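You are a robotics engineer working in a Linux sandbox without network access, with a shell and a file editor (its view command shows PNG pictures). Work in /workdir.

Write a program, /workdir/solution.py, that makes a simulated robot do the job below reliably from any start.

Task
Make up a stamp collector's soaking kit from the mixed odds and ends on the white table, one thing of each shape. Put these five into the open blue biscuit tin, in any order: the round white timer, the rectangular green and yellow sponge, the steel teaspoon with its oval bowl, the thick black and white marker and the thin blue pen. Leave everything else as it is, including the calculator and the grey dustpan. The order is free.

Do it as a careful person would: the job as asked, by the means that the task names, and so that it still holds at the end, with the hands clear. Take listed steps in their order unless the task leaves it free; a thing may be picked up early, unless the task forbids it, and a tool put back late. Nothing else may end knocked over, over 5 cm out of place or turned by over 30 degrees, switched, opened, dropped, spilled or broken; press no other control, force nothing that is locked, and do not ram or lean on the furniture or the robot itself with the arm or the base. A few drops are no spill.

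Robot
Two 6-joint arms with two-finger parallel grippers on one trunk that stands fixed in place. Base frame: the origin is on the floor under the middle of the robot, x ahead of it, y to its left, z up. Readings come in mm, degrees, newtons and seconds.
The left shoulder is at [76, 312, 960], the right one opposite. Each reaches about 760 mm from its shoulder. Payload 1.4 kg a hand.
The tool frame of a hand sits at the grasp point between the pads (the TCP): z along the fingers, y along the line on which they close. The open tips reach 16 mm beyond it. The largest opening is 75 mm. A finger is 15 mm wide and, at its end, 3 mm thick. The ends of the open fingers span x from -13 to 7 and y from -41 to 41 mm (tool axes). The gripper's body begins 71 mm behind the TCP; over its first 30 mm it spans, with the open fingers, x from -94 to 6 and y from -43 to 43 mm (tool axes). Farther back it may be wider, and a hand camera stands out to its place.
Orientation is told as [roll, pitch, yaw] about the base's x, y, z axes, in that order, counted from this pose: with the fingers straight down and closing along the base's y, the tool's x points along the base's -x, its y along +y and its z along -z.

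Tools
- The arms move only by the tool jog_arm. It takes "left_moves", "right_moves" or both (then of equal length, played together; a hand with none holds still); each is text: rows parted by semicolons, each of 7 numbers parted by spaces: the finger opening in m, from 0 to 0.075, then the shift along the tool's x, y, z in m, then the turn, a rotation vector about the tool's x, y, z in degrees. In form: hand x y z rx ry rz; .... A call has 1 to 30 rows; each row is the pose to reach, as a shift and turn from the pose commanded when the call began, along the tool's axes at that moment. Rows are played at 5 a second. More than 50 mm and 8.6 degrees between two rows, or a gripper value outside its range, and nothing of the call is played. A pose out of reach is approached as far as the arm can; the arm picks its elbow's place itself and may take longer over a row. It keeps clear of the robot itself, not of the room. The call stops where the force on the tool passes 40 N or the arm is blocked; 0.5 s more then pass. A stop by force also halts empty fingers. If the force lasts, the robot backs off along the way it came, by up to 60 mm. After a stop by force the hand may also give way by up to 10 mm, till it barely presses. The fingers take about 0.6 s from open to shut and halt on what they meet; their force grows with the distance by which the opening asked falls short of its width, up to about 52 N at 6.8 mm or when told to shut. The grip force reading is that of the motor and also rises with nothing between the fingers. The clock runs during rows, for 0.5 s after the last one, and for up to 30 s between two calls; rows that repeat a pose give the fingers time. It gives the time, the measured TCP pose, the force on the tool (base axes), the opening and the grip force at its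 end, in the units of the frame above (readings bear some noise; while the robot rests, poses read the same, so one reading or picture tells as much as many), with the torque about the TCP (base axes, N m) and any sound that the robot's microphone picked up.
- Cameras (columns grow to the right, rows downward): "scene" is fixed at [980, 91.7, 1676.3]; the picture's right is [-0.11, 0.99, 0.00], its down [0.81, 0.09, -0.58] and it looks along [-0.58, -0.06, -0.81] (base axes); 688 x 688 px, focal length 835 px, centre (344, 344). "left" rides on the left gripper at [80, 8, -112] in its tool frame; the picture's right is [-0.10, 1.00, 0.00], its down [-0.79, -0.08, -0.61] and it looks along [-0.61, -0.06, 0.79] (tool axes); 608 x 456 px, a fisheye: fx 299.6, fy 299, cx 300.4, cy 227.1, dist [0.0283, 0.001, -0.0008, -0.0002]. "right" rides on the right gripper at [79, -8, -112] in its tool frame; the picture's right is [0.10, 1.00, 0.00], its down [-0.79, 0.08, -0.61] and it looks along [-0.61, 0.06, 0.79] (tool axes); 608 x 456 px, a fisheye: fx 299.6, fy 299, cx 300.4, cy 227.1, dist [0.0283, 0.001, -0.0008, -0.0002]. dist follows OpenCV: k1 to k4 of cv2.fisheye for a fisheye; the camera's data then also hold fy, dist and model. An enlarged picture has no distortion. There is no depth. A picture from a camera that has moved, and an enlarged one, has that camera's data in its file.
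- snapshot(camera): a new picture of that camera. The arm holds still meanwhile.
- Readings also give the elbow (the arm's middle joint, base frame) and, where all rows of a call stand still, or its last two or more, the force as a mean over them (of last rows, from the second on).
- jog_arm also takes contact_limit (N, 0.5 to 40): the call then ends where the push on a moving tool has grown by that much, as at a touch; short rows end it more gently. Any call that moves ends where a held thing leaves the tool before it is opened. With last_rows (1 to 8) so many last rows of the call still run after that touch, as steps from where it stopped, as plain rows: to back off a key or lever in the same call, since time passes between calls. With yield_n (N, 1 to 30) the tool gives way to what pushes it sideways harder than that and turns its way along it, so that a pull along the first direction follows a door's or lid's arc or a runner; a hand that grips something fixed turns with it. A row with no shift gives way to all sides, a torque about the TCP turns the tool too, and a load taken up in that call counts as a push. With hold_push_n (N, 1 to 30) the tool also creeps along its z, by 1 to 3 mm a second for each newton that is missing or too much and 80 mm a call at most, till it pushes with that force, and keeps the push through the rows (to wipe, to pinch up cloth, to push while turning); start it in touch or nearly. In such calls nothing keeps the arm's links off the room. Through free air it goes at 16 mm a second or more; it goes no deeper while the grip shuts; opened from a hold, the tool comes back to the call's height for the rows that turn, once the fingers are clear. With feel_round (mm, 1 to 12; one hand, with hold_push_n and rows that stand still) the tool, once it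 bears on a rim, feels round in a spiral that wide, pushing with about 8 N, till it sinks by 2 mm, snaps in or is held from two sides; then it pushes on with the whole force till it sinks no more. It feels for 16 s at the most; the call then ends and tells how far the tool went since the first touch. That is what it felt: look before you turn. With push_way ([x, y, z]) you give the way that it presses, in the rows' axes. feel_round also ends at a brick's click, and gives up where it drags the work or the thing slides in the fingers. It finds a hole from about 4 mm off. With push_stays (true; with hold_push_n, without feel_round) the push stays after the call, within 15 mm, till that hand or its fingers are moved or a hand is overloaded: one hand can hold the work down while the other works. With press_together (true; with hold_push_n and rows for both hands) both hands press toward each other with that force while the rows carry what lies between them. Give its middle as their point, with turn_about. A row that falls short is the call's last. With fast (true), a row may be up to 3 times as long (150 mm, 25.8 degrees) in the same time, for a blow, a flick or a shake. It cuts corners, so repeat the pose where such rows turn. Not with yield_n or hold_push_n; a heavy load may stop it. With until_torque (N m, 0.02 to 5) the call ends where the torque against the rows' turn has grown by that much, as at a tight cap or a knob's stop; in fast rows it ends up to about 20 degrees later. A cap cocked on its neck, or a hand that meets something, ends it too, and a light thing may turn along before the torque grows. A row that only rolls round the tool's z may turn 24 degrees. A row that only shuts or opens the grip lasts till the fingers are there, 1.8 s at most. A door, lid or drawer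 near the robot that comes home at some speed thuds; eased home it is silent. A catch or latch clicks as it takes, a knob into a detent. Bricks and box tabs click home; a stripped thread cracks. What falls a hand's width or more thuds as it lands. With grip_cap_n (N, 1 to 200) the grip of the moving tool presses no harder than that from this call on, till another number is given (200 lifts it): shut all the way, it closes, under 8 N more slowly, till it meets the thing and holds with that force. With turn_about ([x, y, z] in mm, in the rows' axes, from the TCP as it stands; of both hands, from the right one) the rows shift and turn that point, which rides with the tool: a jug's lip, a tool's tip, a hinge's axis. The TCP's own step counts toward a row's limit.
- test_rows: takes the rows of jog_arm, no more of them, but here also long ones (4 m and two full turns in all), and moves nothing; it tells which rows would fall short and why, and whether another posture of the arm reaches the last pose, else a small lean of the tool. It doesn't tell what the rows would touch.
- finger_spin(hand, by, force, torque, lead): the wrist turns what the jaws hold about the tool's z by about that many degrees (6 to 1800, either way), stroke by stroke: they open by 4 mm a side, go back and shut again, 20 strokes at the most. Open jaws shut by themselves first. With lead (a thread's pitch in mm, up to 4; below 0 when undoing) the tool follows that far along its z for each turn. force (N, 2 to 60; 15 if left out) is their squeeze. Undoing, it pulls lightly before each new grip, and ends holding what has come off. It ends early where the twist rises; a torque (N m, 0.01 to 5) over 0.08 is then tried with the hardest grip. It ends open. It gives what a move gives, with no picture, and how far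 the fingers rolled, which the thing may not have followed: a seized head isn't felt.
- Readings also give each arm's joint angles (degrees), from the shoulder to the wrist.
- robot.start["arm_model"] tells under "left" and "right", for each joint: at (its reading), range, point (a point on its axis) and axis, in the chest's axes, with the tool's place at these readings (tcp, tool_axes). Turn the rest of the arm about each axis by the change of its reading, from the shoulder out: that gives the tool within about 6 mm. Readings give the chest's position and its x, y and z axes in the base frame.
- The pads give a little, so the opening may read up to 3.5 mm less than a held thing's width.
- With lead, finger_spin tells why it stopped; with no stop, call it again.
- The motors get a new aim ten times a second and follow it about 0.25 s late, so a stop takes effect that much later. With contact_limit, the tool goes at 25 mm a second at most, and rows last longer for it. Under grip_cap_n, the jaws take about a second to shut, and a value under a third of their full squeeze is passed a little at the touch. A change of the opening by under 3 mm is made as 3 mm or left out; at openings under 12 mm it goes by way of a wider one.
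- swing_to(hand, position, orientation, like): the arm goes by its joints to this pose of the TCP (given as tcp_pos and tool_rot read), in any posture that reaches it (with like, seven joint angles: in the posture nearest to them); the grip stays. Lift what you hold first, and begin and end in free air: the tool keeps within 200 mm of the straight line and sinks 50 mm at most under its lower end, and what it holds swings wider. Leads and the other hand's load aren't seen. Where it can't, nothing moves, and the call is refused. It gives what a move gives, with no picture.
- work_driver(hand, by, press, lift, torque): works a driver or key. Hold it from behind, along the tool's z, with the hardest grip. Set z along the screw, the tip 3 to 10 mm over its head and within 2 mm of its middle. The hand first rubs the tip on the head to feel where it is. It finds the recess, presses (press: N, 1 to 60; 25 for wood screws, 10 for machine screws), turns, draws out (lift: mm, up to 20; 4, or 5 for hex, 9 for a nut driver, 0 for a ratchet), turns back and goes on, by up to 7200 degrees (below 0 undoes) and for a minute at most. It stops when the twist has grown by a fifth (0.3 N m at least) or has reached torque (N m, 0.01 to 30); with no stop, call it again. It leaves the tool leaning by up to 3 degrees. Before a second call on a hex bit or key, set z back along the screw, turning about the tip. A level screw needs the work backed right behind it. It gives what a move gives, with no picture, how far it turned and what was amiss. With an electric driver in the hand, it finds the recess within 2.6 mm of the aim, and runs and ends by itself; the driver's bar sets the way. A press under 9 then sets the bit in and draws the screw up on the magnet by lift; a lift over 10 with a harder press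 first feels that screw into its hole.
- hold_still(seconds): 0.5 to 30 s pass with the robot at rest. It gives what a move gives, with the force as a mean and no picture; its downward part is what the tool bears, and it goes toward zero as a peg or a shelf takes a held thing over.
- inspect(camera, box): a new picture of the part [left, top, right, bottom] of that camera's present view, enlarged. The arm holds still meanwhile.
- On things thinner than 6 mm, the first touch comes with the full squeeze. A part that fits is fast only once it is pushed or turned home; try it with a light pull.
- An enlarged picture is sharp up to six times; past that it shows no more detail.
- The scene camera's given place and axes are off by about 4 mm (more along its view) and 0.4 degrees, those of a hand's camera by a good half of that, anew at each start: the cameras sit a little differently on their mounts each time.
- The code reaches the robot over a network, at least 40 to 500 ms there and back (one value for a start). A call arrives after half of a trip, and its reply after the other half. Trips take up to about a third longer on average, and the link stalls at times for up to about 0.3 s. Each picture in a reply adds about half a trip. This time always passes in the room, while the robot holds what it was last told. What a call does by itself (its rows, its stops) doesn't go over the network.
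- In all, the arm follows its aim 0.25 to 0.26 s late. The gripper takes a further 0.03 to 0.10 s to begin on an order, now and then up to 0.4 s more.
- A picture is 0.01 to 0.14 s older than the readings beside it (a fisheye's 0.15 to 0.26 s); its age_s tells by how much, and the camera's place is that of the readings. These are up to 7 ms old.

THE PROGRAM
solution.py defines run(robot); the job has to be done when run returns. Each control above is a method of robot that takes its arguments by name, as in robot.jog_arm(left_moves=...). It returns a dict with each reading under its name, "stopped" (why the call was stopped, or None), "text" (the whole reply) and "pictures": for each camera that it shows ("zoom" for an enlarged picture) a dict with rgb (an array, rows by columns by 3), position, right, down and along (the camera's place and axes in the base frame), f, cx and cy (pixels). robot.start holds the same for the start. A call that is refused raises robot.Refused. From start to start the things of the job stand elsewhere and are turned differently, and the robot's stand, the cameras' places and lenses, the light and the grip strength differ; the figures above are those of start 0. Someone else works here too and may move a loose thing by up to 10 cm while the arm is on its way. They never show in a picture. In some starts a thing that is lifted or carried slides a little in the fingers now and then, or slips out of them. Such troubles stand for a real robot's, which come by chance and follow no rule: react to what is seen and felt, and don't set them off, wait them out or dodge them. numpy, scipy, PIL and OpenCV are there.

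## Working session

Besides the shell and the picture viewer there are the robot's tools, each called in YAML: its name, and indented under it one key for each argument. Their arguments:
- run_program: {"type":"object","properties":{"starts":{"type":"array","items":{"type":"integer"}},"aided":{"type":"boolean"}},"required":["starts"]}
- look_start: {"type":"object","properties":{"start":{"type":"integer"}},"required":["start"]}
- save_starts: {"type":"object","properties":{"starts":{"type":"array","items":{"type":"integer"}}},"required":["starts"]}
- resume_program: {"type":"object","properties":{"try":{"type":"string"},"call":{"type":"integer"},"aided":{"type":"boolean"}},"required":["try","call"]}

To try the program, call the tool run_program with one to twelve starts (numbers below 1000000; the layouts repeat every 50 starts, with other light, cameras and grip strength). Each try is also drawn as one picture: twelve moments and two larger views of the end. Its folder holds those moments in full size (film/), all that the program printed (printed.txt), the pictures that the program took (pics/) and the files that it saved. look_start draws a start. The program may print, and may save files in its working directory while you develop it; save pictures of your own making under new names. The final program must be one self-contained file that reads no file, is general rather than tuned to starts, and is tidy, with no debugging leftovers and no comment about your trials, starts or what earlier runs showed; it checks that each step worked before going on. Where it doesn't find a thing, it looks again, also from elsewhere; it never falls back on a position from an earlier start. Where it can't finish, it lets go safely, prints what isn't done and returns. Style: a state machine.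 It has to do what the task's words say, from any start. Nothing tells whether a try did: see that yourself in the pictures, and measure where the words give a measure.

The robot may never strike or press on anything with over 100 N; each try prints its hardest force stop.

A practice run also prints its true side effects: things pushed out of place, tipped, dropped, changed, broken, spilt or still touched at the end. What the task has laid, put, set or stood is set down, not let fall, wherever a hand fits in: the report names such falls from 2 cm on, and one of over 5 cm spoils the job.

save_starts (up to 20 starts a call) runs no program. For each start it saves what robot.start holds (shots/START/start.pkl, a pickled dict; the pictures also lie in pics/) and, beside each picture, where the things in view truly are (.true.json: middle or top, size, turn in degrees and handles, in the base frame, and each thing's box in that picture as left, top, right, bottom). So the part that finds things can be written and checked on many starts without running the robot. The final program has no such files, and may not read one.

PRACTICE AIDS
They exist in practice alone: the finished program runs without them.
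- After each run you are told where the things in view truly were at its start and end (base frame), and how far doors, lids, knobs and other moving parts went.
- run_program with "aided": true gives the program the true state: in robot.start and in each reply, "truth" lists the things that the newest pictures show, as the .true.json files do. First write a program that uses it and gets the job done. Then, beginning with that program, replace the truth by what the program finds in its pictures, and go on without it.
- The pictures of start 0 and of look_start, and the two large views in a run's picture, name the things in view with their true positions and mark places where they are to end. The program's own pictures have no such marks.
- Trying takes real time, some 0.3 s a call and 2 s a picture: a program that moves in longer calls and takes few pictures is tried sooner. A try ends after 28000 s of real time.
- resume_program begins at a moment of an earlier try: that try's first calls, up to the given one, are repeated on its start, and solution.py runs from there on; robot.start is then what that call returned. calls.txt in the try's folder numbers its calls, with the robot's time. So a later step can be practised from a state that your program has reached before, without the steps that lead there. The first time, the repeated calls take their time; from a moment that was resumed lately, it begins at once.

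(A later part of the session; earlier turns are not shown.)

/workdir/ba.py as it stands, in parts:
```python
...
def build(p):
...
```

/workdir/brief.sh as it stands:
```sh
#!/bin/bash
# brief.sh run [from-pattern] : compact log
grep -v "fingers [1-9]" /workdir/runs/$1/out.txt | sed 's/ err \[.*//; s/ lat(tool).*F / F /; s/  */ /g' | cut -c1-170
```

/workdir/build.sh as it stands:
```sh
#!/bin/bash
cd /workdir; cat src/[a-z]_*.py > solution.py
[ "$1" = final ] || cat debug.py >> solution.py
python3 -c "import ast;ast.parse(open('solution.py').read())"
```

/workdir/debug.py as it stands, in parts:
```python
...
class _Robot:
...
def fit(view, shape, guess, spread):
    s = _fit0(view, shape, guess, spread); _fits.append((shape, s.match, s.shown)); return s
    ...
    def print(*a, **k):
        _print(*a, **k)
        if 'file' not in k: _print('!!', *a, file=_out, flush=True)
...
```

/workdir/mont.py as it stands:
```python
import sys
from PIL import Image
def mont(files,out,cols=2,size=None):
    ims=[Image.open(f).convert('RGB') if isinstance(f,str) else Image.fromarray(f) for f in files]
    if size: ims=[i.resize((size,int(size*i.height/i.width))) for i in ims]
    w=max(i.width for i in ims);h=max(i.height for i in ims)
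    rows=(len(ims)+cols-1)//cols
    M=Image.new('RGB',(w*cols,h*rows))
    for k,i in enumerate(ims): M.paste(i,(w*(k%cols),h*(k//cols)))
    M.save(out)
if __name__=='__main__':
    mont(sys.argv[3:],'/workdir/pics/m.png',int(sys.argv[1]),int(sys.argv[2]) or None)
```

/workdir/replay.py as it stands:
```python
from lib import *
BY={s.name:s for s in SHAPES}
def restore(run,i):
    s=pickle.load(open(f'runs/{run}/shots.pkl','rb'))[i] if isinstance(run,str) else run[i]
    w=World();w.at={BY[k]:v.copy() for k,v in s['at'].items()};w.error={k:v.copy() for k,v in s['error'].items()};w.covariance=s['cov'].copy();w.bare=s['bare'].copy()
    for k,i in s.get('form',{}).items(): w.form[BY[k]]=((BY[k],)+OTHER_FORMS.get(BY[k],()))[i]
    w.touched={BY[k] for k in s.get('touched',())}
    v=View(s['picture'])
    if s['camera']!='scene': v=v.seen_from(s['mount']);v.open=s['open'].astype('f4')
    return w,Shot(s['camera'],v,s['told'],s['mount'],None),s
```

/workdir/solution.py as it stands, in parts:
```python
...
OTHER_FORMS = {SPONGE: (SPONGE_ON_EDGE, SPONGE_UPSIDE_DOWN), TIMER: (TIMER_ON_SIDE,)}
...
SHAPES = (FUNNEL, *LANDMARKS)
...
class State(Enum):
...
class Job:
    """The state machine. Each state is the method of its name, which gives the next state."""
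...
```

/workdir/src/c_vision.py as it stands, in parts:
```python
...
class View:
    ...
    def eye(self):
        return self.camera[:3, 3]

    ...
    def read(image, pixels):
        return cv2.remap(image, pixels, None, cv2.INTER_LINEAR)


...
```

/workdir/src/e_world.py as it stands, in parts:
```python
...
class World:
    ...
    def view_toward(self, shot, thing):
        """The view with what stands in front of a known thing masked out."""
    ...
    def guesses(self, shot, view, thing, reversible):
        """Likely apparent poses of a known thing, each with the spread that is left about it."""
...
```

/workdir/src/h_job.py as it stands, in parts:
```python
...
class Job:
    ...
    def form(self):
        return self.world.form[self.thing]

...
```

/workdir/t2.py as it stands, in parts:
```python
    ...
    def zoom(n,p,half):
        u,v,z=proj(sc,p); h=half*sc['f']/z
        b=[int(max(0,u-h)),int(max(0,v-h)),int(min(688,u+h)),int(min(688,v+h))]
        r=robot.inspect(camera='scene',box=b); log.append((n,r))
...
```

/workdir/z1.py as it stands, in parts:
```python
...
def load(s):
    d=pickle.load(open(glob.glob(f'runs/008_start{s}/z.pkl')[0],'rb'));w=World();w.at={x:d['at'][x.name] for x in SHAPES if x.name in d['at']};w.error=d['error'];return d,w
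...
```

run_program:
  starts: [155,170,113,114,115,116,117,118,119,121,122,124]
  aided: true

```text
start 155: the program ran to its end; ended at 494 s after 326 calls; force stops 0; side effects: sponge was let fall 3 cm into its place; picture: runs/029_start155/film.png
truly, at the start (base frame, mm): kitchen timer middle [590.0, 186.0, 771.0], turned -90.0 degrees; biscuit tin top [683.0, -128.0, 754.0], turned 94.0 degrees; sponge middle [573.0, 81.0, 770.0]; marker pen middle [650.0, 126.0, 763.0], turned -90.0 degrees; teaspoon middle [463.0, -66.0, 757.0], turned 7.0 degrees; pen middle [528.0, -442.0, 755.0], turned 101.0 degrees
truly, at the end (base frame, mm): kitchen timer middle [686.0, -95.0, 803.0], turned -90.0 degrees; sponge middle [679.0, -93.0, 770.0]; marker pen middle [685.0, -143.0, 765.0], turned -162.0 degrees; teaspoon middle [695.0, -161.0, 761.0], turned 16.0 degrees; pen middle [684.0, -131.0, 758.0], turned -164.0 degrees
truly, parts that move: dial turns from 0 (shut) to 355 (open) degrees: 0 at the start, 0 to 0 on the way, 0 at the end
All five things are in the tin.

start 170: the program ran to its end; ended at 583 s after 355 calls; force stops 0; side effects: marker pen was let fall 2 cm into its place; picture: runs/029_start170/film.png
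truly, at the start (base frame, mm): kitchen timer middle [618.0, 230.0, 771.0], turned -90.0 degrees; biscuit tin top [705.0, -91.0, 754.0], turned -96.0 degrees; sponge middle [601.0, 125.0, 770.0]; marker pen middle [678.0, 170.0, 763.0], turned -90.0 degrees; teaspoon middle [469.0, -99.0, 757.0], turned -59.0 degrees; pen middle [520.0, -268.0, 755.0], turned 13.0 degrees
truly, at the end (base frame, mm): kitchen timer middle [684.0, -84.0, 808.0], turned -105.0 degrees; sponge middle [703.0, -82.0, 775.0]; marker pen middle [726.0, -144.0, 763.0], turned -160.0 degrees; teaspoon middle [704.0, -124.0, 761.0], turned 16.0 degrees
truly, parts that move: dial turns from 0 (shut) to 355 (open) degrees: 0 at the start, 0 to 0 on the way, 0 at the end
grip, timer: the right arm was stopped: stopped in row 1 (right hand): the held thing left the tool; the commanded pose is now the measured one
All five things are in the tin.

start 113: the program ran to its end; ended at 491 s after 333 calls; force stops 0; side effects: none; picture: runs/029_start113/film.png
truly, at the start (base frame, mm): kitchen timer middle [577.0, 180.0, 771.0], turned -90.0 degrees; biscuit tin top [667.0, -131.0, 754.0], turned -2.0 degrees; sponge middle [560.0, 75.0, 770.0]; marker pen middle [637.0, 120.0, 763.0], turned -90.0 degrees; teaspoon middle [417.0, -210.0, 757.0], turned -151.0 degrees; pen middle [539.0, -447.0, 755.0], turned 118.0 degrees; dial middle [577.0, 180.0, 802.0], turned to 0.0 degrees (shut 0.0, open 355.0)
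truly, at the end (base frame, mm): kitchen timer middle [668.0, -101.0, 803.0], turned -92.0 degrees; sponge middle [663.0, -97.0, 770.0]; marker pen middle [685.0, -176.0, 763.0], turned -160.0 degrees; teaspoon middle [679.0, -155.0, 761.0], turned -163.0 degrees; pen middle [665.0, -142.0, 760.0], turned -163.0 degrees
truly, parts that move: dial turns from 0 (shut) to 355 (open) degrees: 0 at the start, 0 to 0 on the way, 0 at the end
All five things are in the tin.

start 114: the program ran to its end; ended at 453 s after 347 calls; force stops 0; side effects: none; picture: runs/029_start114/film.png
truly, at the start (base frame, mm): kitchen timer middle [590.0, 187.0, 771.0], turned -90.0 degrees; biscuit tin top [645.0, -122.0, 754.0], turned -172.0 degrees; sponge middle [573.0, 82.0, 770.0]; marker pen middle [650.0, 127.0, 763.0], turned -90.0 degrees; teaspoon middle [466.0, -265.0, 757.0], turned -87.0 degrees; pen middle [601.0, -404.0, 755.0], turned -29.0 degrees; biscuit tin middle [645.0, -122.0, 792.0], turned -172.0 degrees
truly, at the end (base frame, mm): kitchen timer middle [644.0, -86.0, 803.0], turned -81.0 degrees; biscuit tin top [645.0, -119.0, 754.0], turned -171.0 degrees; sponge middle [631.0, -89.0, 770.0]; marker pen middle [651.0, -151.0, 763.0], turned 33.0 degrees; teaspoon middle [663.0, -168.0, 761.0], turned 26.0 degrees; pen middle [646.0, -131.0, 759.0], turned 24.0 degrees
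truly, parts that move: dial turns from 0 (shut) to 355 (open) degrees: 0 at the start, 0 to 0 on the way, 0 at the end
approach, teaspoon: not where it was
All five things are in the tin.

start 115: the program ran to its end; ended at 282 s after 233 calls; force stops 0; side effects: none; picture: runs/029_start115/film.png
truly, at the start (base frame, mm): kitchen timer middle [512.0, 180.0, 771.0], turned -90.0 degrees; biscuit tin top [591.0, -186.0, 754.0], turned -84.0 degrees; sponge middle [495.0, 75.0, 770.0]; marker pen middle [572.0, 120.0, 763.0], turned -90.0 degrees; teaspoon middle [387.0, -96.0, 757.0], turned -96.0 degrees; pen middle [450.0, -460.0, 755.0], turned -35.0 degrees; biscuit tin middle [591.0, -186.0, 792.0], turned -84.0 degrees; dial middle [512.0, 180.0, 802.0], turned to 0.0 degrees (shut 0.0, open 355.0)
truly, at the end (base frame, mm): kitchen timer middle [591.0, -160.0, 803.0], turned -125.0 degrees; sponge middle [573.0, -161.0, 770.0]; marker pen middle [577.0, -222.0, 763.0], turned -179.0 degrees; teaspoon middle [579.0, -240.0, 761.0], turned -172.0 degrees; pen middle [572.0, -200.0, 758.0], turned 5.0 degrees
truly, parts that move: dial turns from 0 (shut) to 355 (open) degrees: 0 at the start, 0 to 0 on the way, 0 at the end
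set_down, teaspoon: the hand met something 11 mm early
All five things are in the tin.

start 116: the program ran to its end; ended at 383 s after 262 calls; force stops 0; side effects: none; picture: runs/029_start116/film.png
truly, at the start (base frame, mm): kitchen timer middle [523.0, 180.0, 771.0], turned -90.0 degrees; biscuit tin top [577.0, -142.0, 754.0], turned 96.0 degrees; sponge middle [506.0, 75.0, 770.0]; marker pen middle [583.0, 120.0, 763.0], turned -90.0 degrees; teaspoon middle [368.0, -42.0, 757.0], turned 110.0 degrees; pen middle [543.0, -352.0, 755.0], turned -134.0 degrees; biscuit tin middle [577.0, -142.0, 792.0], turned 96.0 degrees; dial middle [523.0, 180.0, 802.0], turned to 0.0 degrees (shut 0.0, open 355.0)
truly, at the end (base frame, mm): kitchen timer middle [570.0, -112.0, 803.0], turned -95.0 degrees; biscuit tin top [577.0, -145.0, 754.0], turned 96.0 degrees; sponge middle [572.0, -110.0, 770.0]; marker pen middle [589.0, -203.0, 767.0], turned 11.0 degrees; teaspoon middle [576.0, -185.0, 761.0], turned 4.0 degrees; pen middle [590.0, -154.0, 760.0], turned -163.0 degrees; funnel middle [677.0, -370.0, 856.0], turned -90.0 degrees
truly, parts that move: dial turns from 0 (shut) to 355 (open) degrees: 0 at the start, 0 to 0 on the way, 0 at the end
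aim, pen: it has moved
All five things are in the tin.

start 117: the program ran to its end; ended at 563 s after 433 calls; force stops 0; side effects: none; picture: runs/029_start117/film.png
truly, at the start (base frame, mm): kitchen timer middle [546.0, 230.0, 771.0], turned -90.0 degrees; biscuit tin top [606.0, -100.0, 754.0], turned -90.0 degrees; sponge middle [529.0, 125.0, 770.0]; marker pen middle [606.0, 170.0, 763.0], turned -90.0 degrees; teaspoon middle [410.0, -189.0, 757.0], turned -141.0 degrees; pen middle [512.0, -358.0, 755.0], turned 83.0 degrees; biscuit tin middle [606.0, -100.0, 792.0], turned -90.0 degrees; dial middle [546.0, 230.0, 802.0], turned to 0.0 degrees (shut 0.0, open 355.0); funnel middle [677.0, -320.0, 856.0], turned -90.0 degrees
truly, at the end (base frame, mm): kitchen timer middle [611.0, -72.0, 807.0], turned -85.0 degrees; sponge middle [602.0, -76.0, 774.0]; marker pen middle [631.0, 206.0, 763.0], turned -90.0 degrees; teaspoon middle [600.0, -135.0, 761.0], turned -160.0 degrees; pen middle [606.0, -108.0, 758.0], turned -160.0 degrees
truly, parts that move: dial turns from 0 (shut) to 355 (open) degrees: 0 at the start, 0 to 0 on the way, 0 at the end
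grip, marker: not held: the fingers stand at 0 mm
choose, marker: no way to grip it and to lay it down
choose, marker: no way to grip it and to lay it down
choose, marker: no way to grip it and to lay it down
choose, marker: no way to grip it and to lay it down
grip, marker: not held: the fingers stand at 28 mm
grip, marker: not held: the fingers stand at 27 mm
grip, marker: not held: the fingers stand at 26 mm
Not in the tin: marker

start 118: the program ran to its end; ended at 374 s after 242 calls; force stops 0; side effects: none; picture: runs/029_start118/film.png
truly, at the start (base frame, mm): kitchen timer middle [454.0, 180.0, 771.0], turned -90.0 degrees; biscuit tin top [543.0, -147.0, 754.0], turned 89.0 degrees; sponge middle [437.0, 75.0, 770.0]; marker pen middle [514.0, 120.0, 763.0], turned -90.0 degrees; teaspoon middle [358.0, -85.0, 757.0], turned -64.0 degrees; pen middle [326.0, -400.0, 755.0], turned -91.0 degrees; biscuit tin middle [543.0, -147.0, 792.0], turned 89.0 degrees; dial middle [454.0, 180.0, 802.0], turned to 0.0 degrees (shut 0.0, open 355.0)
truly, at the end (base frame, mm): kitchen timer middle [544.0, -128.0, 803.0], turned -124.0 degrees; biscuit tin top [548.0, -154.0, 754.0], turned 88.0 degrees; sponge middle [543.0, -125.0, 770.0]; marker pen middle [553.0, -179.0, 763.0], turned -154.0 degrees; teaspoon middle [561.0, -198.0, 761.0], turned 19.0 degrees; pen middle [551.0, -164.0, 758.0], turned 21.0 degrees; funnel middle [677.0, -370.0, 856.0], turned -90.0 degrees
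truly, parts that move: dial turns from 0 (shut) to 355 (open) degrees: 0 at the start, 0 to 0 on the way, 0 at the end
approach, teaspoon: not where it was
All five things are in the tin.

start 119: the program ran to its end; ended at 463 s after 326 calls; force stops 0; side effects: none; picture: runs/029_start119/film.png
truly, at the start (base frame, mm): kitchen timer middle [610.0, 180.0, 771.0], turned -90.0 degrees; biscuit tin top [638.0, -125.0, 754.0], turned 1.0 degrees; sponge middle [593.0, 75.0, 770.0]; marker pen middle [670.0, 120.0, 763.0], turned -90.0 degrees; teaspoon middle [419.0, -231.0, 757.0], turned -163.0 degrees; pen middle [543.0, -390.0, 755.0], turned 78.0 degrees; biscuit tin middle [638.0, -125.0, 792.0], turned 1.0 degrees
truly, at the end (base frame, mm): kitchen timer middle [639.0, -103.0, 803.0], turned -81.0 degrees; sponge middle [631.0, -91.0, 770.0]; marker pen middle [642.0, -152.0, 767.0], turned 9.0 degrees; teaspoon middle [651.0, -166.0, 761.0], turned -164.0 degrees; pen middle [643.0, -139.0, 758.0], turned 13.0 degrees
truly, parts that move: dial turns from 0 (shut) to 355 (open) degrees: 0 at the start, 0 to 0 on the way, 0 at the end
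All five things are in the tin.

start 121: the program ran to its end; ended at 316 s after 208 calls; force stops 0; side effects: none; picture: runs/029_start121/film.png
truly, at the start (base frame, mm): kitchen timer middle [490.0, 183.0, 771.0], turned -90.0 degrees; biscuit tin top [550.0, -147.0, 754.0], turned -90.0 degrees; sponge middle [473.0, 78.0, 770.0]; marker pen middle [550.0, 123.0, 763.0], turned -90.0 degrees; teaspoon middle [393.0, -175.0, 757.0], turned -94.0 degrees; pen middle [483.0, -390.0, 755.0], turned 119.0 degrees; biscuit tin middle [550.0, -147.0, 792.0], turned -90.0 degrees; dial middle [490.0, 183.0, 802.0], turned to 0.0 degrees (shut 0.0, open 355.0); funnel middle [677.0, -320.0, 856.0], turned -90.0 degrees
truly, at the end (base frame, mm): kitchen timer middle [554.0, -125.0, 803.0], turned -121.0 degrees; biscuit tin top [553.0, -151.0, 754.0], turned -90.0 degrees; sponge middle [545.0, -124.0, 770.0]; marker pen middle [559.0, -181.0, 763.0], turned -172.0 degrees; teaspoon middle [564.0, -199.0, 761.0], turned -164.0 degrees; pen middle [554.0, -168.0, 759.0], turned -170.0 degrees
truly, parts that move: dial turns from 0 (shut) to 355 (open) degrees: 0 at the start, 0 to 0 on the way, 0 at the end
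All five things are in the tin.

start 122: the program ran to its end; ended at 493 s after 330 calls; force stops 0; side effects: none; picture: runs/029_start122/film.png
truly, at the start (base frame, mm): kitchen timer middle [540.0, 190.0, 771.0], turned -90.0 degrees; biscuit tin top [582.0, -130.0, 754.0], turned -101.0 degrees; sponge middle [523.0, 85.0, 770.0]; marker pen middle [600.0, 130.0, 763.0], turned -90.0 degrees; teaspoon middle [396.0, -155.0, 757.0], turned -55.0 degrees; pen middle [541.0, -364.0, 755.0], turned -68.0 degrees; biscuit tin middle [582.0, -130.0, 792.0], turned -101.0 degrees; dial middle [540.0, 190.0, 802.0], turned to 0.0 degrees (shut 0.0, open 355.0)
truly, at the end (base frame, mm): kitchen timer middle [582.0, -109.0, 803.0], turned -106.0 degrees; biscuit tin top [584.0, -133.0, 754.0], turned -101.0 degrees; sponge middle [575.0, -105.0, 770.0]; marker pen middle [592.0, -153.0, 763.0], turned -165.0 degrees; teaspoon middle [585.0, -174.0, 761.0], turned 6.0 degrees; pen middle [584.0, -142.0, 758.0], turned 14.0 degrees
truly, parts that move: dial turns from 0 (shut) to 355 (open) degrees: 0 at the start, 0 to 0 on the way, 0 at the end
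All five things are in the tin.

start 124: the program ran to its end; ended at 358 s after 283 calls; force stops 0; side effects: none; picture: runs/029_start124/film.png
truly, at the start (base frame, mm): kitchen timer middle [540.0, 182.0, 771.0], turned -90.0 degrees; biscuit tin top [600.0, -148.0, 754.0], turned -90.0 degrees; sponge middle [523.0, 77.0, 770.0]; marker pen middle [600.0, 122.0, 763.0], turned -90.0 degrees; teaspoon middle [403.0, -236.0, 757.0], turned 19.0 degrees; pen middle [443.0, -364.0, 755.0], turned 135.0 degrees; biscuit tin middle [600.0, -148.0, 792.0], turned -90.0 degrees; dial middle [540.0, 182.0, 802.0], turned to 0.0 degrees (shut 0.0, open 355.0)
truly, at the end (base frame, mm): kitchen timer middle [594.0, -103.0, 803.0], turned -64.0 degrees; sponge middle [582.0, -107.0, 770.0]; marker pen middle [602.0, -166.0, 762.0], turned -151.0 degrees; teaspoon middle [609.0, -184.0, 761.0], turned 21.0 degrees; pen middle [598.0, -149.0, 758.0], turned -154.0 degrees
truly, parts that move: dial turns from 0 (shut) to 355 (open) degrees: 0 at the start, 0 to 0 on the way, 0 at the end
All five things are in the tin.
```

```bash
cd /workdir; ./brief.sh 029_start117 | awk '/CHOOSE sponge/{c++} c>=3' | cut -c1-190 | head -150; grep -H "hangs True" runs/029_*/out.txt | cut -c1-200
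```

```text
(no output)
```

```bash
cd /workdir && ./brief.sh 029_start117 | awk '/grip marker/{c++} c>=1' | cut -c1-190 | head -170; grep -c "hangs" runs/029_*/out.txt | tr '\n' ' '
```

```text
 grip marker left cost 1.5 RELAY xyz [604. 167. 772.] post [ 13. -0. -73.] slack 18 bank 12 open 38
[164] APPROACH marker
 look#25 left +time0.97/1.0 +mark0.96/1.0 +dust0.87/0.8
[167] AIM marker
 lower 5/0 16/16 21/13 2/4 1/4 1/4 9/4 -> left -2.5 F [9.1, -2.1, -0.8]
 look#26 left +time0.94/1.0 -mark0.33/1.0 +dust0.84/0.7
[175] GRIP marker
 lower 2/10 9/9 6/5 -0/4 -0/4 7/4 1/4 0/4 -> left 0.3 F [9.1, -3.1, 4.5]
 fingers 0.0 -> 0.0 force 0.1 moved [-0.1 0.3 -3. ]
!! grip, marker: not held: the fingers stand at 0 mm
[186] RECOVER marker
 fingers 0.0 -> 0.0 force 0.2 moved [0.1 0. 0. ]
 reloc marker [655. 204. 752.] was None 0.84/0.9 
 look#27 left +bisc0.91/0.2 +time0.99/1.0 +dust0.86/0.8 +mark0.85/0.9
[192] CHOOSE marker
 grip timer left cost 0.0 RELAY xyz [542. 226. 776.] post [16. 0. 0.] slack 71 bank 0 open 75
[192] APPROACH timer
 look#28 left +bisc0.89/0.8 +time0.93/1.0 +mark0.80/0.9 +dust0.82/0.7
[194] AIM timer
 lower 5/5 2/4 2/4 1/3 0/2 0/2 -> left 1.4 F [-5.5, 0.6, 0.8]
 look#29 left +bisc0.90/0.7 +time0.92/1.0 +mark0.73/0.9 +dust0.83/0.7
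 look#30 left +bisc0.90/0.7 +time0.89/1.0 +mark0.73/0.9 +dust0.82/0.7
[203] GRIP timer
 lower 12/16 18/16 13/14 8/9 5/5 6/4 3/3 -> left -0.4 F [0.3, 0.3, 0.8]
 fingers 0.0 -> 61.1 force 27.2 moved [ 0.2 0. -0.1]
 held [ 0.2 0.6 -0.1 -0.2 0.1 1.8] match 0.91 shown 0.62 n 7 gap 61.1
 look#31 left +bisc0.90/0.8 +dust0.89/0.5
[214] CARRY timer
 held [0. 0. 0. 0. 0. 0.] match 0.50 shown 0.76 n 7 gap 61.1
 look#32 left +bisc0.82/0.3 +dust0.94/0.4
 place cost 0.4 fall 0 RELAY xyz [425. -41. 774.] post [ 9. 14. 54.] slack 52
[217] SET_DOWN timer
 lower 0/0 15/16 10/11 8/7 3/4 5/4 2/4 0/4 0/4 -> left -1.3 F [5.7, -5.0, 4.1]
[228] VERIFY timer
 look#33 left +bisc0.80/0.3 +time0.84/1.0 +dust0.82/0.5
[232] CHOOSE timer
 grip marker left cost 11.9 RELAY xyz [651. 211. 771.] post [ 14. -39. -87.] slack 14 bank 12 open 38
[232] APPROACH marker
 look#34 left +bisc0.65/0.7 +time0.95/0.8 +mark0.66/0.7 +dust0.74/0.7
[236] CHOOSE marker
!! choose, marker: no way to grip it and to lay it down
[236] RECOVER marker
 look#35 left +bisc0.61/0.8 +time0.86/1.0 +dust0.79/0.7 -mark0.27/1.0
[242] CHOOSE marker
[242] SEARCH marker
 look#36 scene +bisc0.89/1.0 +spon0.97/0.8 +time0.88/0.9 +dust0.69/1.0 -teas0.45/0.9 -mark0.38/1.0
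 look#37 right +bisc0.94/0.8 -spon0.46/0.4 +time0.85/1.0 +dust0.79/0.8 -mark0.39/1.0
 reloc marker [650. 200. 754.] was None 0.97/0.9 zoom
 look#38 right +bisc0.80/1.0 +spon0.97/0.8 +time0.94/0.5 -pen0.00/0.0 +dust0.74/0.7 +teas0.88/0.5 +mark0.97/0.9
[249] CHOOSE marker
!! choose, marker: no way to grip it and to lay it down
[249] RECOVER marker
 reloc marker [649. 199. 754.] was None 0.93/0.9 zoom
 look#39 right +bisc0.79/1.0 +spon0.98/0.8 +time0.95/0.5 -pen0.00/0.8 +dust0.73/0.7 +teas0.89/0.5 +mark0.98/0.9
[255] CHOOSE marker
!! choose, marker: no way to grip it and to lay it down
[255] RECOVER marker
 reloc marker [648. 197. 754.] was None 0.97/1.0 zoom
 look#40 right +bisc0.79/1.0 +spon0.97/0.8 +time0.94/0.5 -pen0.00/0.8 +dust0.74/0.7 +teas0.91/0.5 +mark0.98/1.0
[261] CHOOSE marker
 grip marker left cost 21.7 RELAY xyz [637. 161. 773.] post [ 46. -5. -79.] slack 102 bank 44 open 22
[262] APPROACH marker
 look#41 left +bisc0.76/0.3 +time0.73/0.4 +mark0.76/0.9 +dust0.72/0.6
[264] CHOOSE marker
 grip marker left cost 14.3 RELAY xyz [650. 210. 771.] post [ 14. -39. -87.] slack 2 bank 12 open 38
[264] APPROACH marker
 look#42 left +bisc0.60/0.8 +time0.95/0.8 +mark0.74/0.6 +dust0.71/0.7
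[269] CHOOSE marker
!! choose, marker: no way to grip it and to lay it down
[269] RECOVER marker
 look#43 left +bisc0.63/0.8 +time0.87/0.9 +dust0.74/0.7 -mark0.27/1.0
[274] CHOOSE marker
[274] SEARCH marker
 look#44 scene +bisc0.90/1.0 +spon0.97/0.8 +time0.87/0.9 +dust0.69/1.0 -teas0.45/0.9 -mark0.35/1.0
 look#45 right +bisc0.95/0.8 +spon0.54/0.4 +time0.85/1.0 +dust0.78/0.8 -mark0.26/1.0
 reloc marker [652. 201. 755.] was None 0.96/1.0 zoom
 look#46 right +bisc0.81/1.0 +spon0.98/0.8 +time0.93/0.5 -pen0.00/0.8 +dust0.75/0.7 +teas0.85/0.6 +mark0.96/1.0
[281] CHOOSE marker
 grip marker left cost 13.4 RELAY xyz [650. 207. 772.] post [ 18. -33. -86.] slack 6 bank 16 open 38
[282] APPROACH marker
 look#47 left +bisc0.63/0.8 +time0.93/0.4 +mark0.74/0.8 +dust0.60/0.8
[287] AIM marker
 lower -9/0 13/16 11/16 21/16 15/15 16/9 -3/4 5/4 2/4 1/2 -> left 0.8 F [-6.7, 0.8, 1.1]
 look#48 left -bisc0.56/0.2 +time0.98/0.6 -mark0.40/0.8 +dust0.74/0.7
[298] GRIP marker
 lower 0/0 18/10 2/4 -0/4 1/4 -> left 3.6 F [10.2, 0.4, 2.3]
 fingers 0.0 -> 27.5 force 26.5 moved [-0.2 -0.8 -0.2]
!! grip, marker: not held: the fingers stand at 28 mm
[306] RECOVER marker
 fingers 0.0 -> 27.5 force 26.3 moved [-0.1 0. 0. ]
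 reloc marker [653. 205. 752.] was None 0.83/0.8 zoom
 look#49 left +bisc0.64/0.8 +time0.83/0.7 +dust0.66/0.8 +mark0.83/0.8
[314] CHOOSE marker
 grip marker left cost 12.1 RELAY xyz [650. 211. 772.] post [ 18. -33. -87.] slack 13 bank 16 open 38
[314] APPROACH marker
 look#50 left +bisc0.68/0.7 +time0.89/0.6 +mark0.68/0.8 +dust0.59/0.8
[319] AIM marker
 lower -10/0 14/16 20/16 20/16 11/12 9/8 0/5 -0/5 5/5 4/4 3/2 -> left -0.9 F [6.4, 0.9, -0.9]
 look#51 left -bisc0.26/0.1 +time0.96/0.5 -mark0.51/0.9 +dust0.70/0.7
 look#52 left -bisc0.33/0.2 +time1.00/0.5 -mark0.56/1.0 +dust0.69/0.7
[337] GRIP marker
 lower 11/11 10/6 2/4 0/4 0/4 -> left 3.2 F [4.4, 0.3, 2.6]
 fingers 0.0 -> 26.9 force 26.6 moved [-4.8 1. 0.3]
!! grip, marker: not held: the fingers stand at 27 mm
[345] RECOVER marker
 fingers 0.0 -> 26.9 force 26.0 moved [-0.1 -0. 0. ]
 reloc marker [642. 203. 752.] was None 0.73/0.8 zoom
 look#53 left +bisc0.66/0.8 +time0.88/0.6 -dust0.68/0.8 +mark0.74/0.8
[352] CHOOSE marker
 grip marker left cost 12.3 RELAY xyz [636. 206. 774.] post [ 34. -10. -81.] slack 78 bank 32 open 22
[352] APPROACH marker
 look#54 left -bisc0.49/0.3 +mark0.76/1.0 +dust0.63/0.8
[354] CHOOSE marker
 grip marker left cost 13.6 RELAY xyz [649. 217. 772.] post [ 14. -33. -87.] slack 4 bank 12 open 38
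[354] APPROACH marker
 look#55 left +bisc0.65/0.9 -time0.75/0.3 +mark0.66/0.8 -dust0.68/0.8
[359] CHOOSE marker
 grip marker left cost 13.1 RELAY xyz [649. 233. 772.] post [ 11. -34. -91.] slack 8 bank 12 open 38
[359] APPROACH marker
 look#56 left +bisc0.67/0.9 +mark0.60/1.0 -dust0.64/0.8
[363] AIM marker
 lower -13/0 16/16 23/16 3/10 13/9 2/4 11/4 -> left -3.2 F [8.4, 0.0, -1.0]
 look#57 left -bisc0.53/0.3 +time0.94/0.5 -mark0.42/1.0 -dust0.72/0.8
[371] GRIP marker
 lower 13/9 2/4 2/4 1/4 -2/4 1/4 3/4 0/4 0/4 -> left 2.1 F [-11.1, -1.6, 2.4]
 fingers 0.0 -> 25.6 force 26.4 moved [-5. -0.8 0. ]
!! grip, marker: not held: the fingers stand at 26 mm
[383] RECOVER marker
 fingers 0.0 -> 25.6 force 27.0 moved [0. 0. 0.]
 reloc marker [638. 204. 753.] was None 0.71/0.9 zoom
 look#58 left +bisc0.68/1.0 +time0.93/0.4 -dust0.74/0.9 +mark0.71/0.9
[390] CHOOSE marker
 grip timer right cost 0.4 TIN xyz [423. -42. 772.] post [34. 0. 0.] slack 180 bank 0 open 75
[391] APPROACH timer
 look#59 right +bisc0.94/0.8 +time0.88/1.0 +mark0.90/0.7 -dust0.72/0.9
[393] AIM timer
 lower 7/8 5/5 4/4 4/4 -> left -0.1 F [4.1, 1.1, 2.0]
 look#60 right +bisc0.93/0.7 +time0.89/1.0 +mark0.64/0.8 -dust0.76/0.8
[398] GRIP timer
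 lower 17/16 15/16 13/13 9/8 4/4 3/4 2/3 -> left 0.5 F [0.7, 0.3, 2.0]
 fingers 0.0 -> 61.4 force 26.3 moved [-0.2 -0.7 -1.8]
 held [0. 0. 0. 0. 0. 0.] match 0.62 shown 0.62 n 7 gap 61.4
 look#61 right +bisc0.95/0.8 -dust0.98/0.3
[409] CARRY timer
 held [0. 0. 0. 0. 0. 0.] match 0.69 shown 0.62 n 7 gap 61.4
 look#62 right +bisc0.84/0.4 +spon1.00/0.7 +mark0.86/0.9 -dust0.64/0.7 +teas0.57/0.5
 place cost 1.9 fall 0 [10. 26. 41.] xyz [598. -76. 818.] post [34. -2. -2.] slack 35
[412] SET_DOWN timer
 lower 8/0 10/16 16/12 4/5 4/4 2/4 4/4 2/4 1/4 0/3 -> left -4.7 F [-9.0, -3.1, 0.2]
[423] VERIFY timer
 look#63 right +bisc0.93/0.5 +spon1.00/0.5 +time0.70/1.0 +mark0.81/0.8 -dust0.66/0.6 +teas0.67/0.5 -pen0.26/0.6
[427] CHOOSE timer
[427] INSPECT timer
 look#64 right +bisc0.95/0.8 +time0.83/0.9 -dust0.80/0.9 -spon*0.38/0.7 -spon*0.26/1.0 -time*0.64/1.0 -mark0.26/0.9 -pen0.23/0.7 -teas0.60/1.0
 look#65 scene +bisc0.90/1.0 -spon0.84/0.2 +time0.94/1.0 -mark0.38/1.0 -dust0.49/1.0 -teas0.48/0.9 -spon*0.21/0.8 -spon*0.19/0.9 -time*0.38/0.9 -pen0.24/0.7
[433] REPORT timer
!! Not in the tin: marker
cpu 121 s, calls 433
runs/029_start113/out.txt:2 runs/029_start114/out.txt:2 runs/029_start115/out.txt:1 runs/029_start116/out.txt:1 runs/029_start117/out.txt:2 runs/029_start118/out.txt:1 runs/029_start119/out.txt:2 runs/029_start121/out.txt:1 runs/029_start122/out.txt:2 runs/029_start124/out.txt:1 runs/029_start155/out.txt:2 runs/029_start170/out.txt:2 
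```

```bash
cd /workdir && r=runs/029_start117; python3 mont.py 3 560 $r/look025.jpg $r/look026.jpg $r/look027.jpg $r/look047.jpg $r/look048.jpg $r/look052.jpg; grep -E "look#(2[4-7]|3[3-4]|4[7-9]|5[0-3]) " $r/out.txt | sed 's/.*look#/#/' | cut -c1-200; ls $r | head -5; ls $r/pics | sed -n 1,8p
```

```text
#24 right +bisc0.92/0.5 +spon0.94/1.0 +time0.90/1.0 +mark0.84/1.0 +dust0.69/0.6 +teas0.72/0.6 err [-3.5  0.6  0.9 -1.5 -1.3 -4. ] TRUE tin [605.0, -100.0, 792.0]
#25 left +time0.97/1.0 +mark0.96/1.0 +dust0.87/0.8 err [ 3.7  1.3 -5.   0.6 -5.5 -2.3] TRUE tin [605.0, -100.0, 792.0]
#26 left +time0.94/1.0 -mark0.33/1.0 +dust0.84/0.7 err [ 3.6  1.3 -5.1  2.3 -7.1 -1.8] TRUE tin [605.0, -100.0, 792.0]
#27 left +bisc0.91/0.2 +time0.99/1.0 +dust0.86/0.8 +mark0.85/0.9 err [ 3.8  1.2 -5.1  0.3 -6.6 -2.5] TRUE tin [605.0, -100.0, 792.0]
#33 left +bisc0.80/0.3 +time0.84/1.0 +dust0.82/0.5 err [ 3.2  3.2 -5.3 -2.5  2.9 -5.2] TRUE tin [605.0, -100.0, 792.0]
#34 left +bisc0.65/0.7 +time0.95/0.8 +mark0.66/0.7 +dust0.74/0.7 err [ 3.5 -1.1 -3.4 -1.3 -8.7 -7.3] TRUE tin [605.0, -100.0, 792.0]
#47 left +bisc0.63/0.8 +time0.93/0.4 +mark0.74/0.8 +dust0.60/0.8 err [ 3.8 -1.5 -3.6 -2.3 -0.6 -2. ] TRUE tin [605.0, -100.0, 792.0]
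#48 left -bisc0.56/0.2 +time0.98/0.6 -mark0.40/0.8 +dust0.74/0.7 err [ 3.6 -1.3 -3.7 -1.4 -7.9 -4.5] TRUE tin [605.0, -100.0, 792.0]
#49 left +bisc0.64/0.8 +time0.83/0.7 +dust0.66/0.8 +mark0.83/0.8 err [ 3.7 -1.3 -4.6  3.5 -3.6 -3.2] TRUE tin [605.0, -100.0, 792.0]
#50 left +bisc0.68/0.7 +time0.89/0.6 +mark0.68/0.8 +dust0.59/0.8 err [ 3.7 -1.9 -4.4  6.8 -1.6  1. ] TRUE tin [605.0, -100.0, 792.0]
#51 left -bisc0.26/0.1 +time0.96/0.5 -mark0.51/0.9 +dust0.70/0.7 err [ 3.5 -1.4 -4.5  4.4 -7.6 -4.2] TRUE tin [605.0, -100.0, 792.0]
#52 left -bisc0.33/0.2 +time1.00/0.5 -mark0.56/1.0 +dust0.69/0.7 err [  3.4  -1.3  -4.7   4.7 -10.2  -4.6] TRUE tin [605.0, -100.0, 792.0]
#53 left +bisc0.66/0.8 +time0.88/0.6 -dust0.68/0.8 +mark0.74/0.8 err [ 4.9 -1.6 -4.7  4.  -6.9 -0.4] TRUE tin [605.0, -100.0, 792.0]
calls.txt
film
film.png
hang122.jpg
hang160.jpg
000_left.json
000_left.png
000_right.json
000_right.png
000_scene.json
000_scene.png
001_zoom.json
001_zoom.png
```

View /workdir/pics/m.png

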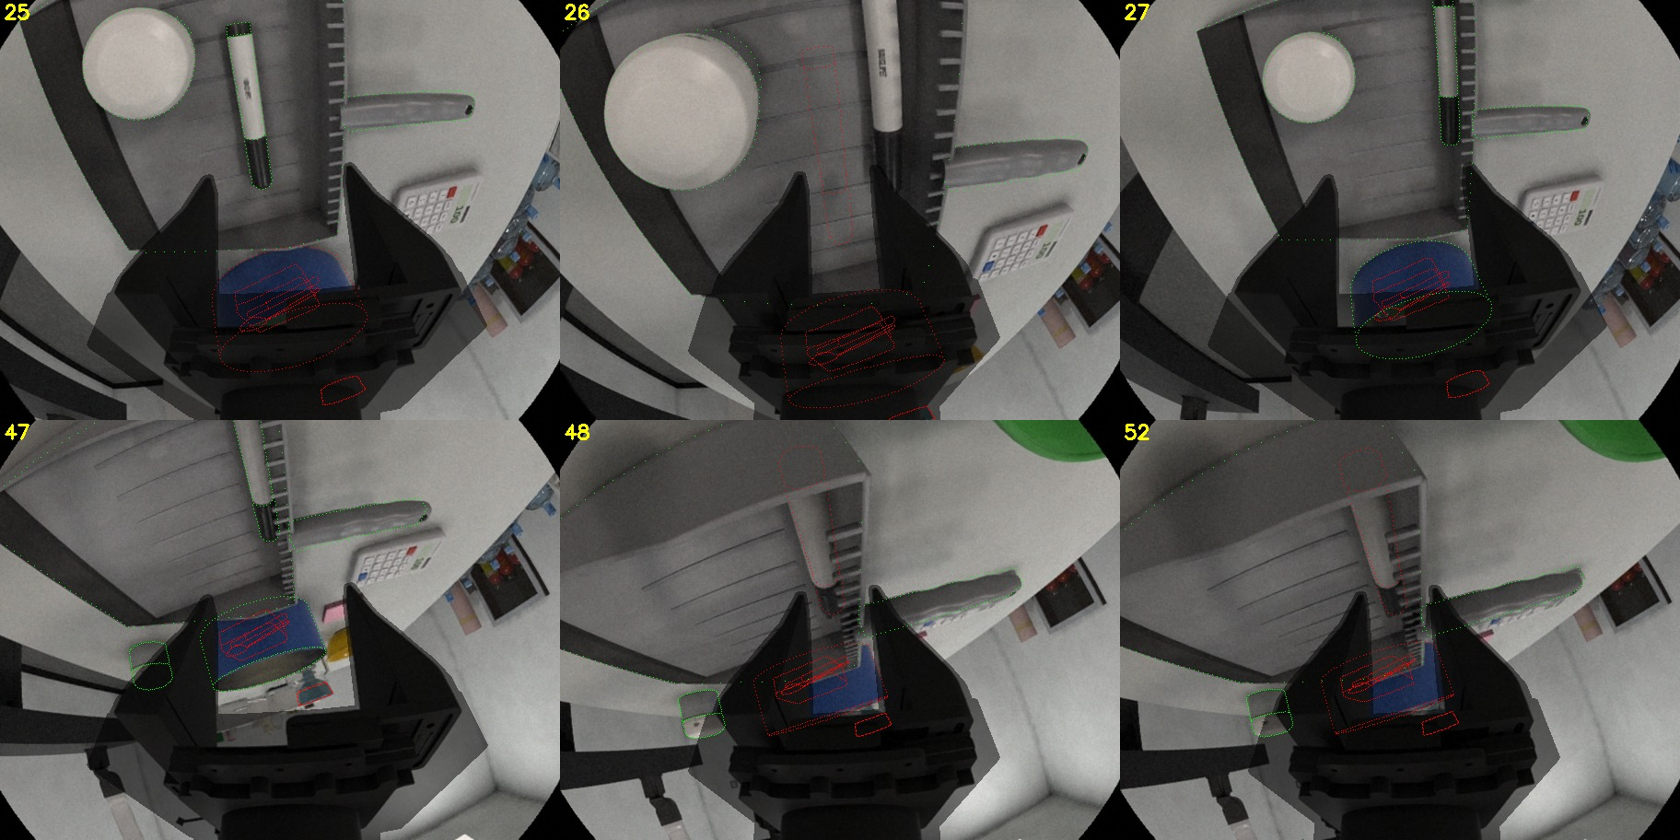

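```bash
cd /workdir && cat > stat_aim.py <<'E'
from replay import *
import re,os
for d in sorted(sum([glob.glob(f'runs/{n}_*') for n in sys.argv[1:]],[])):
    L=open(d+'/out.txt').read().split('\n'); S=None; st=None
    for k,l in enumerate(L):
        m=re.match(r'\[\d+\] (\w+) (.*)',l)
        if m: st,th=m.groups()
        m=re.match(r'\s+look#(\d+) (left|right)',l)
        if m and st=='AIM':
            ok='+'+th[:4] in l
            if ok: print('ok',th); continue
            S=S or pickle.load(open(d+'/shots.pkl','rb')); w,shot,s=restore(S,int(m[1])); t=BY[th]
            v=w.view_toward(shot,t); fs=[fit(v,w.form[t],*g) for g in w.guesses(shot,v,t,False)]
            b=max(fs,key=lambda f:f.merit)
            nxt=[x for x in L[k:k+9] if 'fingers 0.0' in x or '!!' in x][:2]
            print('MISS',d[5:],m[1],th,'first %.2f/%.1f best %.2f/%.1f'%(fs[0].match,fs[0].shown,b.match,b.shown),'eye %.0f'%(v.eye[2]-750),[x.strip()[:24] for x in nxt])
E
python3 stat_aim.py 018 020 028 029 > /tmp/aim.txt; grep ^ok /tmp/aim.txt | sort | uniq -c; grep MISS /tmp/aim.txt
```

```text
     92 ok marker
     44 ok pen
     95 ok sponge
     42 ok teaspoon
     92 ok timer
MISS 020_start120 60 marker first 0.30/1.0 best 0.30/1.0 eye 62 ['fingers 0.0 -> 15.9 forc']
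MISS 028_start112 14 sponge first 0.40/0.3 best 0.40/0.3 eye 110 ['fingers 0.0 -> 48.3 forc']
MISS 029_start114 7 teaspoon first 0.46/1.0 best 0.46/1.0 eye 88 ['fingers 0.0 -> 5.3 force']
MISS 029_start117 26 marker first 0.03/1.0 best 0.03/1.0 eye 152 ['fingers 0.0 -> 0.0 force', '!! grip, marker: not hel']
MISS 029_start117 48 marker first 0.30/1.0 best 0.30/1.0 eye 98 ['fingers 0.0 -> 27.5 forc', '!! grip, marker: not hel']
MISS 029_start117 51 marker first 0.37/1.0 best 0.37/1.0 eye 97 ['fingers 0.0 -> 26.9 forc', '!! grip, marker: not hel']
MISS 029_start117 52 marker first 0.35/1.0 best 0.35/1.0 eye 98 ['fingers 0.0 -> 26.9 forc', '!! grip, marker: not hel']
MISS 029_start117 57 marker first 0.24/1.0 best 0.28/1.0 eye 94 ['fingers 0.0 -> 25.6 forc', '!! grip, marker: not hel']
```

```bash
cd /workdir && cat > mk_resume.py <<'E'
"""mk_resume.py run look [extra.py]: solution.py that goes on with the world state of that look."""
import sys,pickle,base64,zlib,subprocess,numpy as np
run,look=sys.argv[1],int(sys.argv[2])
s=pickle.load(open(f'runs/{run}/shots.pkl','rb'))[look]
keep={k:s[k] for k in ('at','error','cov','bare','form','touched')}
subprocess.run('./build.sh')
t=open('solution.py').read()
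t+='''
import base64 as _b64, zlib as _z
_S=_pk.loads(_z.decompress(_b64.b64decode(%r)))
_BY={s.name:s for s in SHAPES}
_init=Job.__init__
def _resume_init(self, robot):
    st=dict(robot.hold_still(seconds=0.5)); st['pictures']={c:robot.snapshot(camera=c)['pictures'][c] for c in ('left','right','scene')}
    robot.start=st; _init(self, robot); w=self.world
    w.at={_BY[k]:v for k,v in _S['at'].items()}; w.error=_S['error']; w.covariance=_S['cov']; w.bare=_S['bare']; w.touched={_BY[k] for k in _S['touched']}
    for k,i in _S['form'].items(): w.form[_BY[k]]=((_BY[k],)+OTHER_FORMS.get(_BY[k],()))[i]
    for a in self.arms.values(): a.parked=False
Job.__init__=_resume_init
Job.survey=lambda self: State.CHOOSE
''' % base64.b64encode(zlib.compress(pickle.dumps(keep)))
if len(sys.argv)>3: t+=open(sys.argv[3]).read()
open('solution.py','w').write(t)
E
sed -n 228,236p runs/029_start117/calls.txt; python3 - <<'E'
import cv2,glob,json
for f in sorted(glob.glob('/workdir/runs/029_start117/pics/*zoom.png')): print(f[-14:],end=' ')
E
```

```text
228 283.9 s jog_arm
229 285.7 s jog_arm
230 286.7 s jog_arm
231 287.7 s jog_arm
232 287.8 s snapshot
233 290.3 s jog_arm
234 295.3 s jog_arm
235 296.1 s jog_arm
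236 296.1 s snapshot
s/001_zoom.png s/282_zoom.png s/288_zoom.png s/295_zoom.png s/316_zoom.png s/351_zoom.png s/370_zoom.png s/373_zoom.png s/374_zoom.png s/375_zoom.png s/391_zoom.png s/431_zoom.png s/474_zoom.png 
```

```bash
cd /workdir && r=runs/029_start117/pics; python3 mont.py 3 560 $r/282_zoom.png $r/316_zoom.png $r/351_zoom.png $r/391_zoom.png $r/431_zoom.png $r/474_zoom.png
```

```text
(no output)
```

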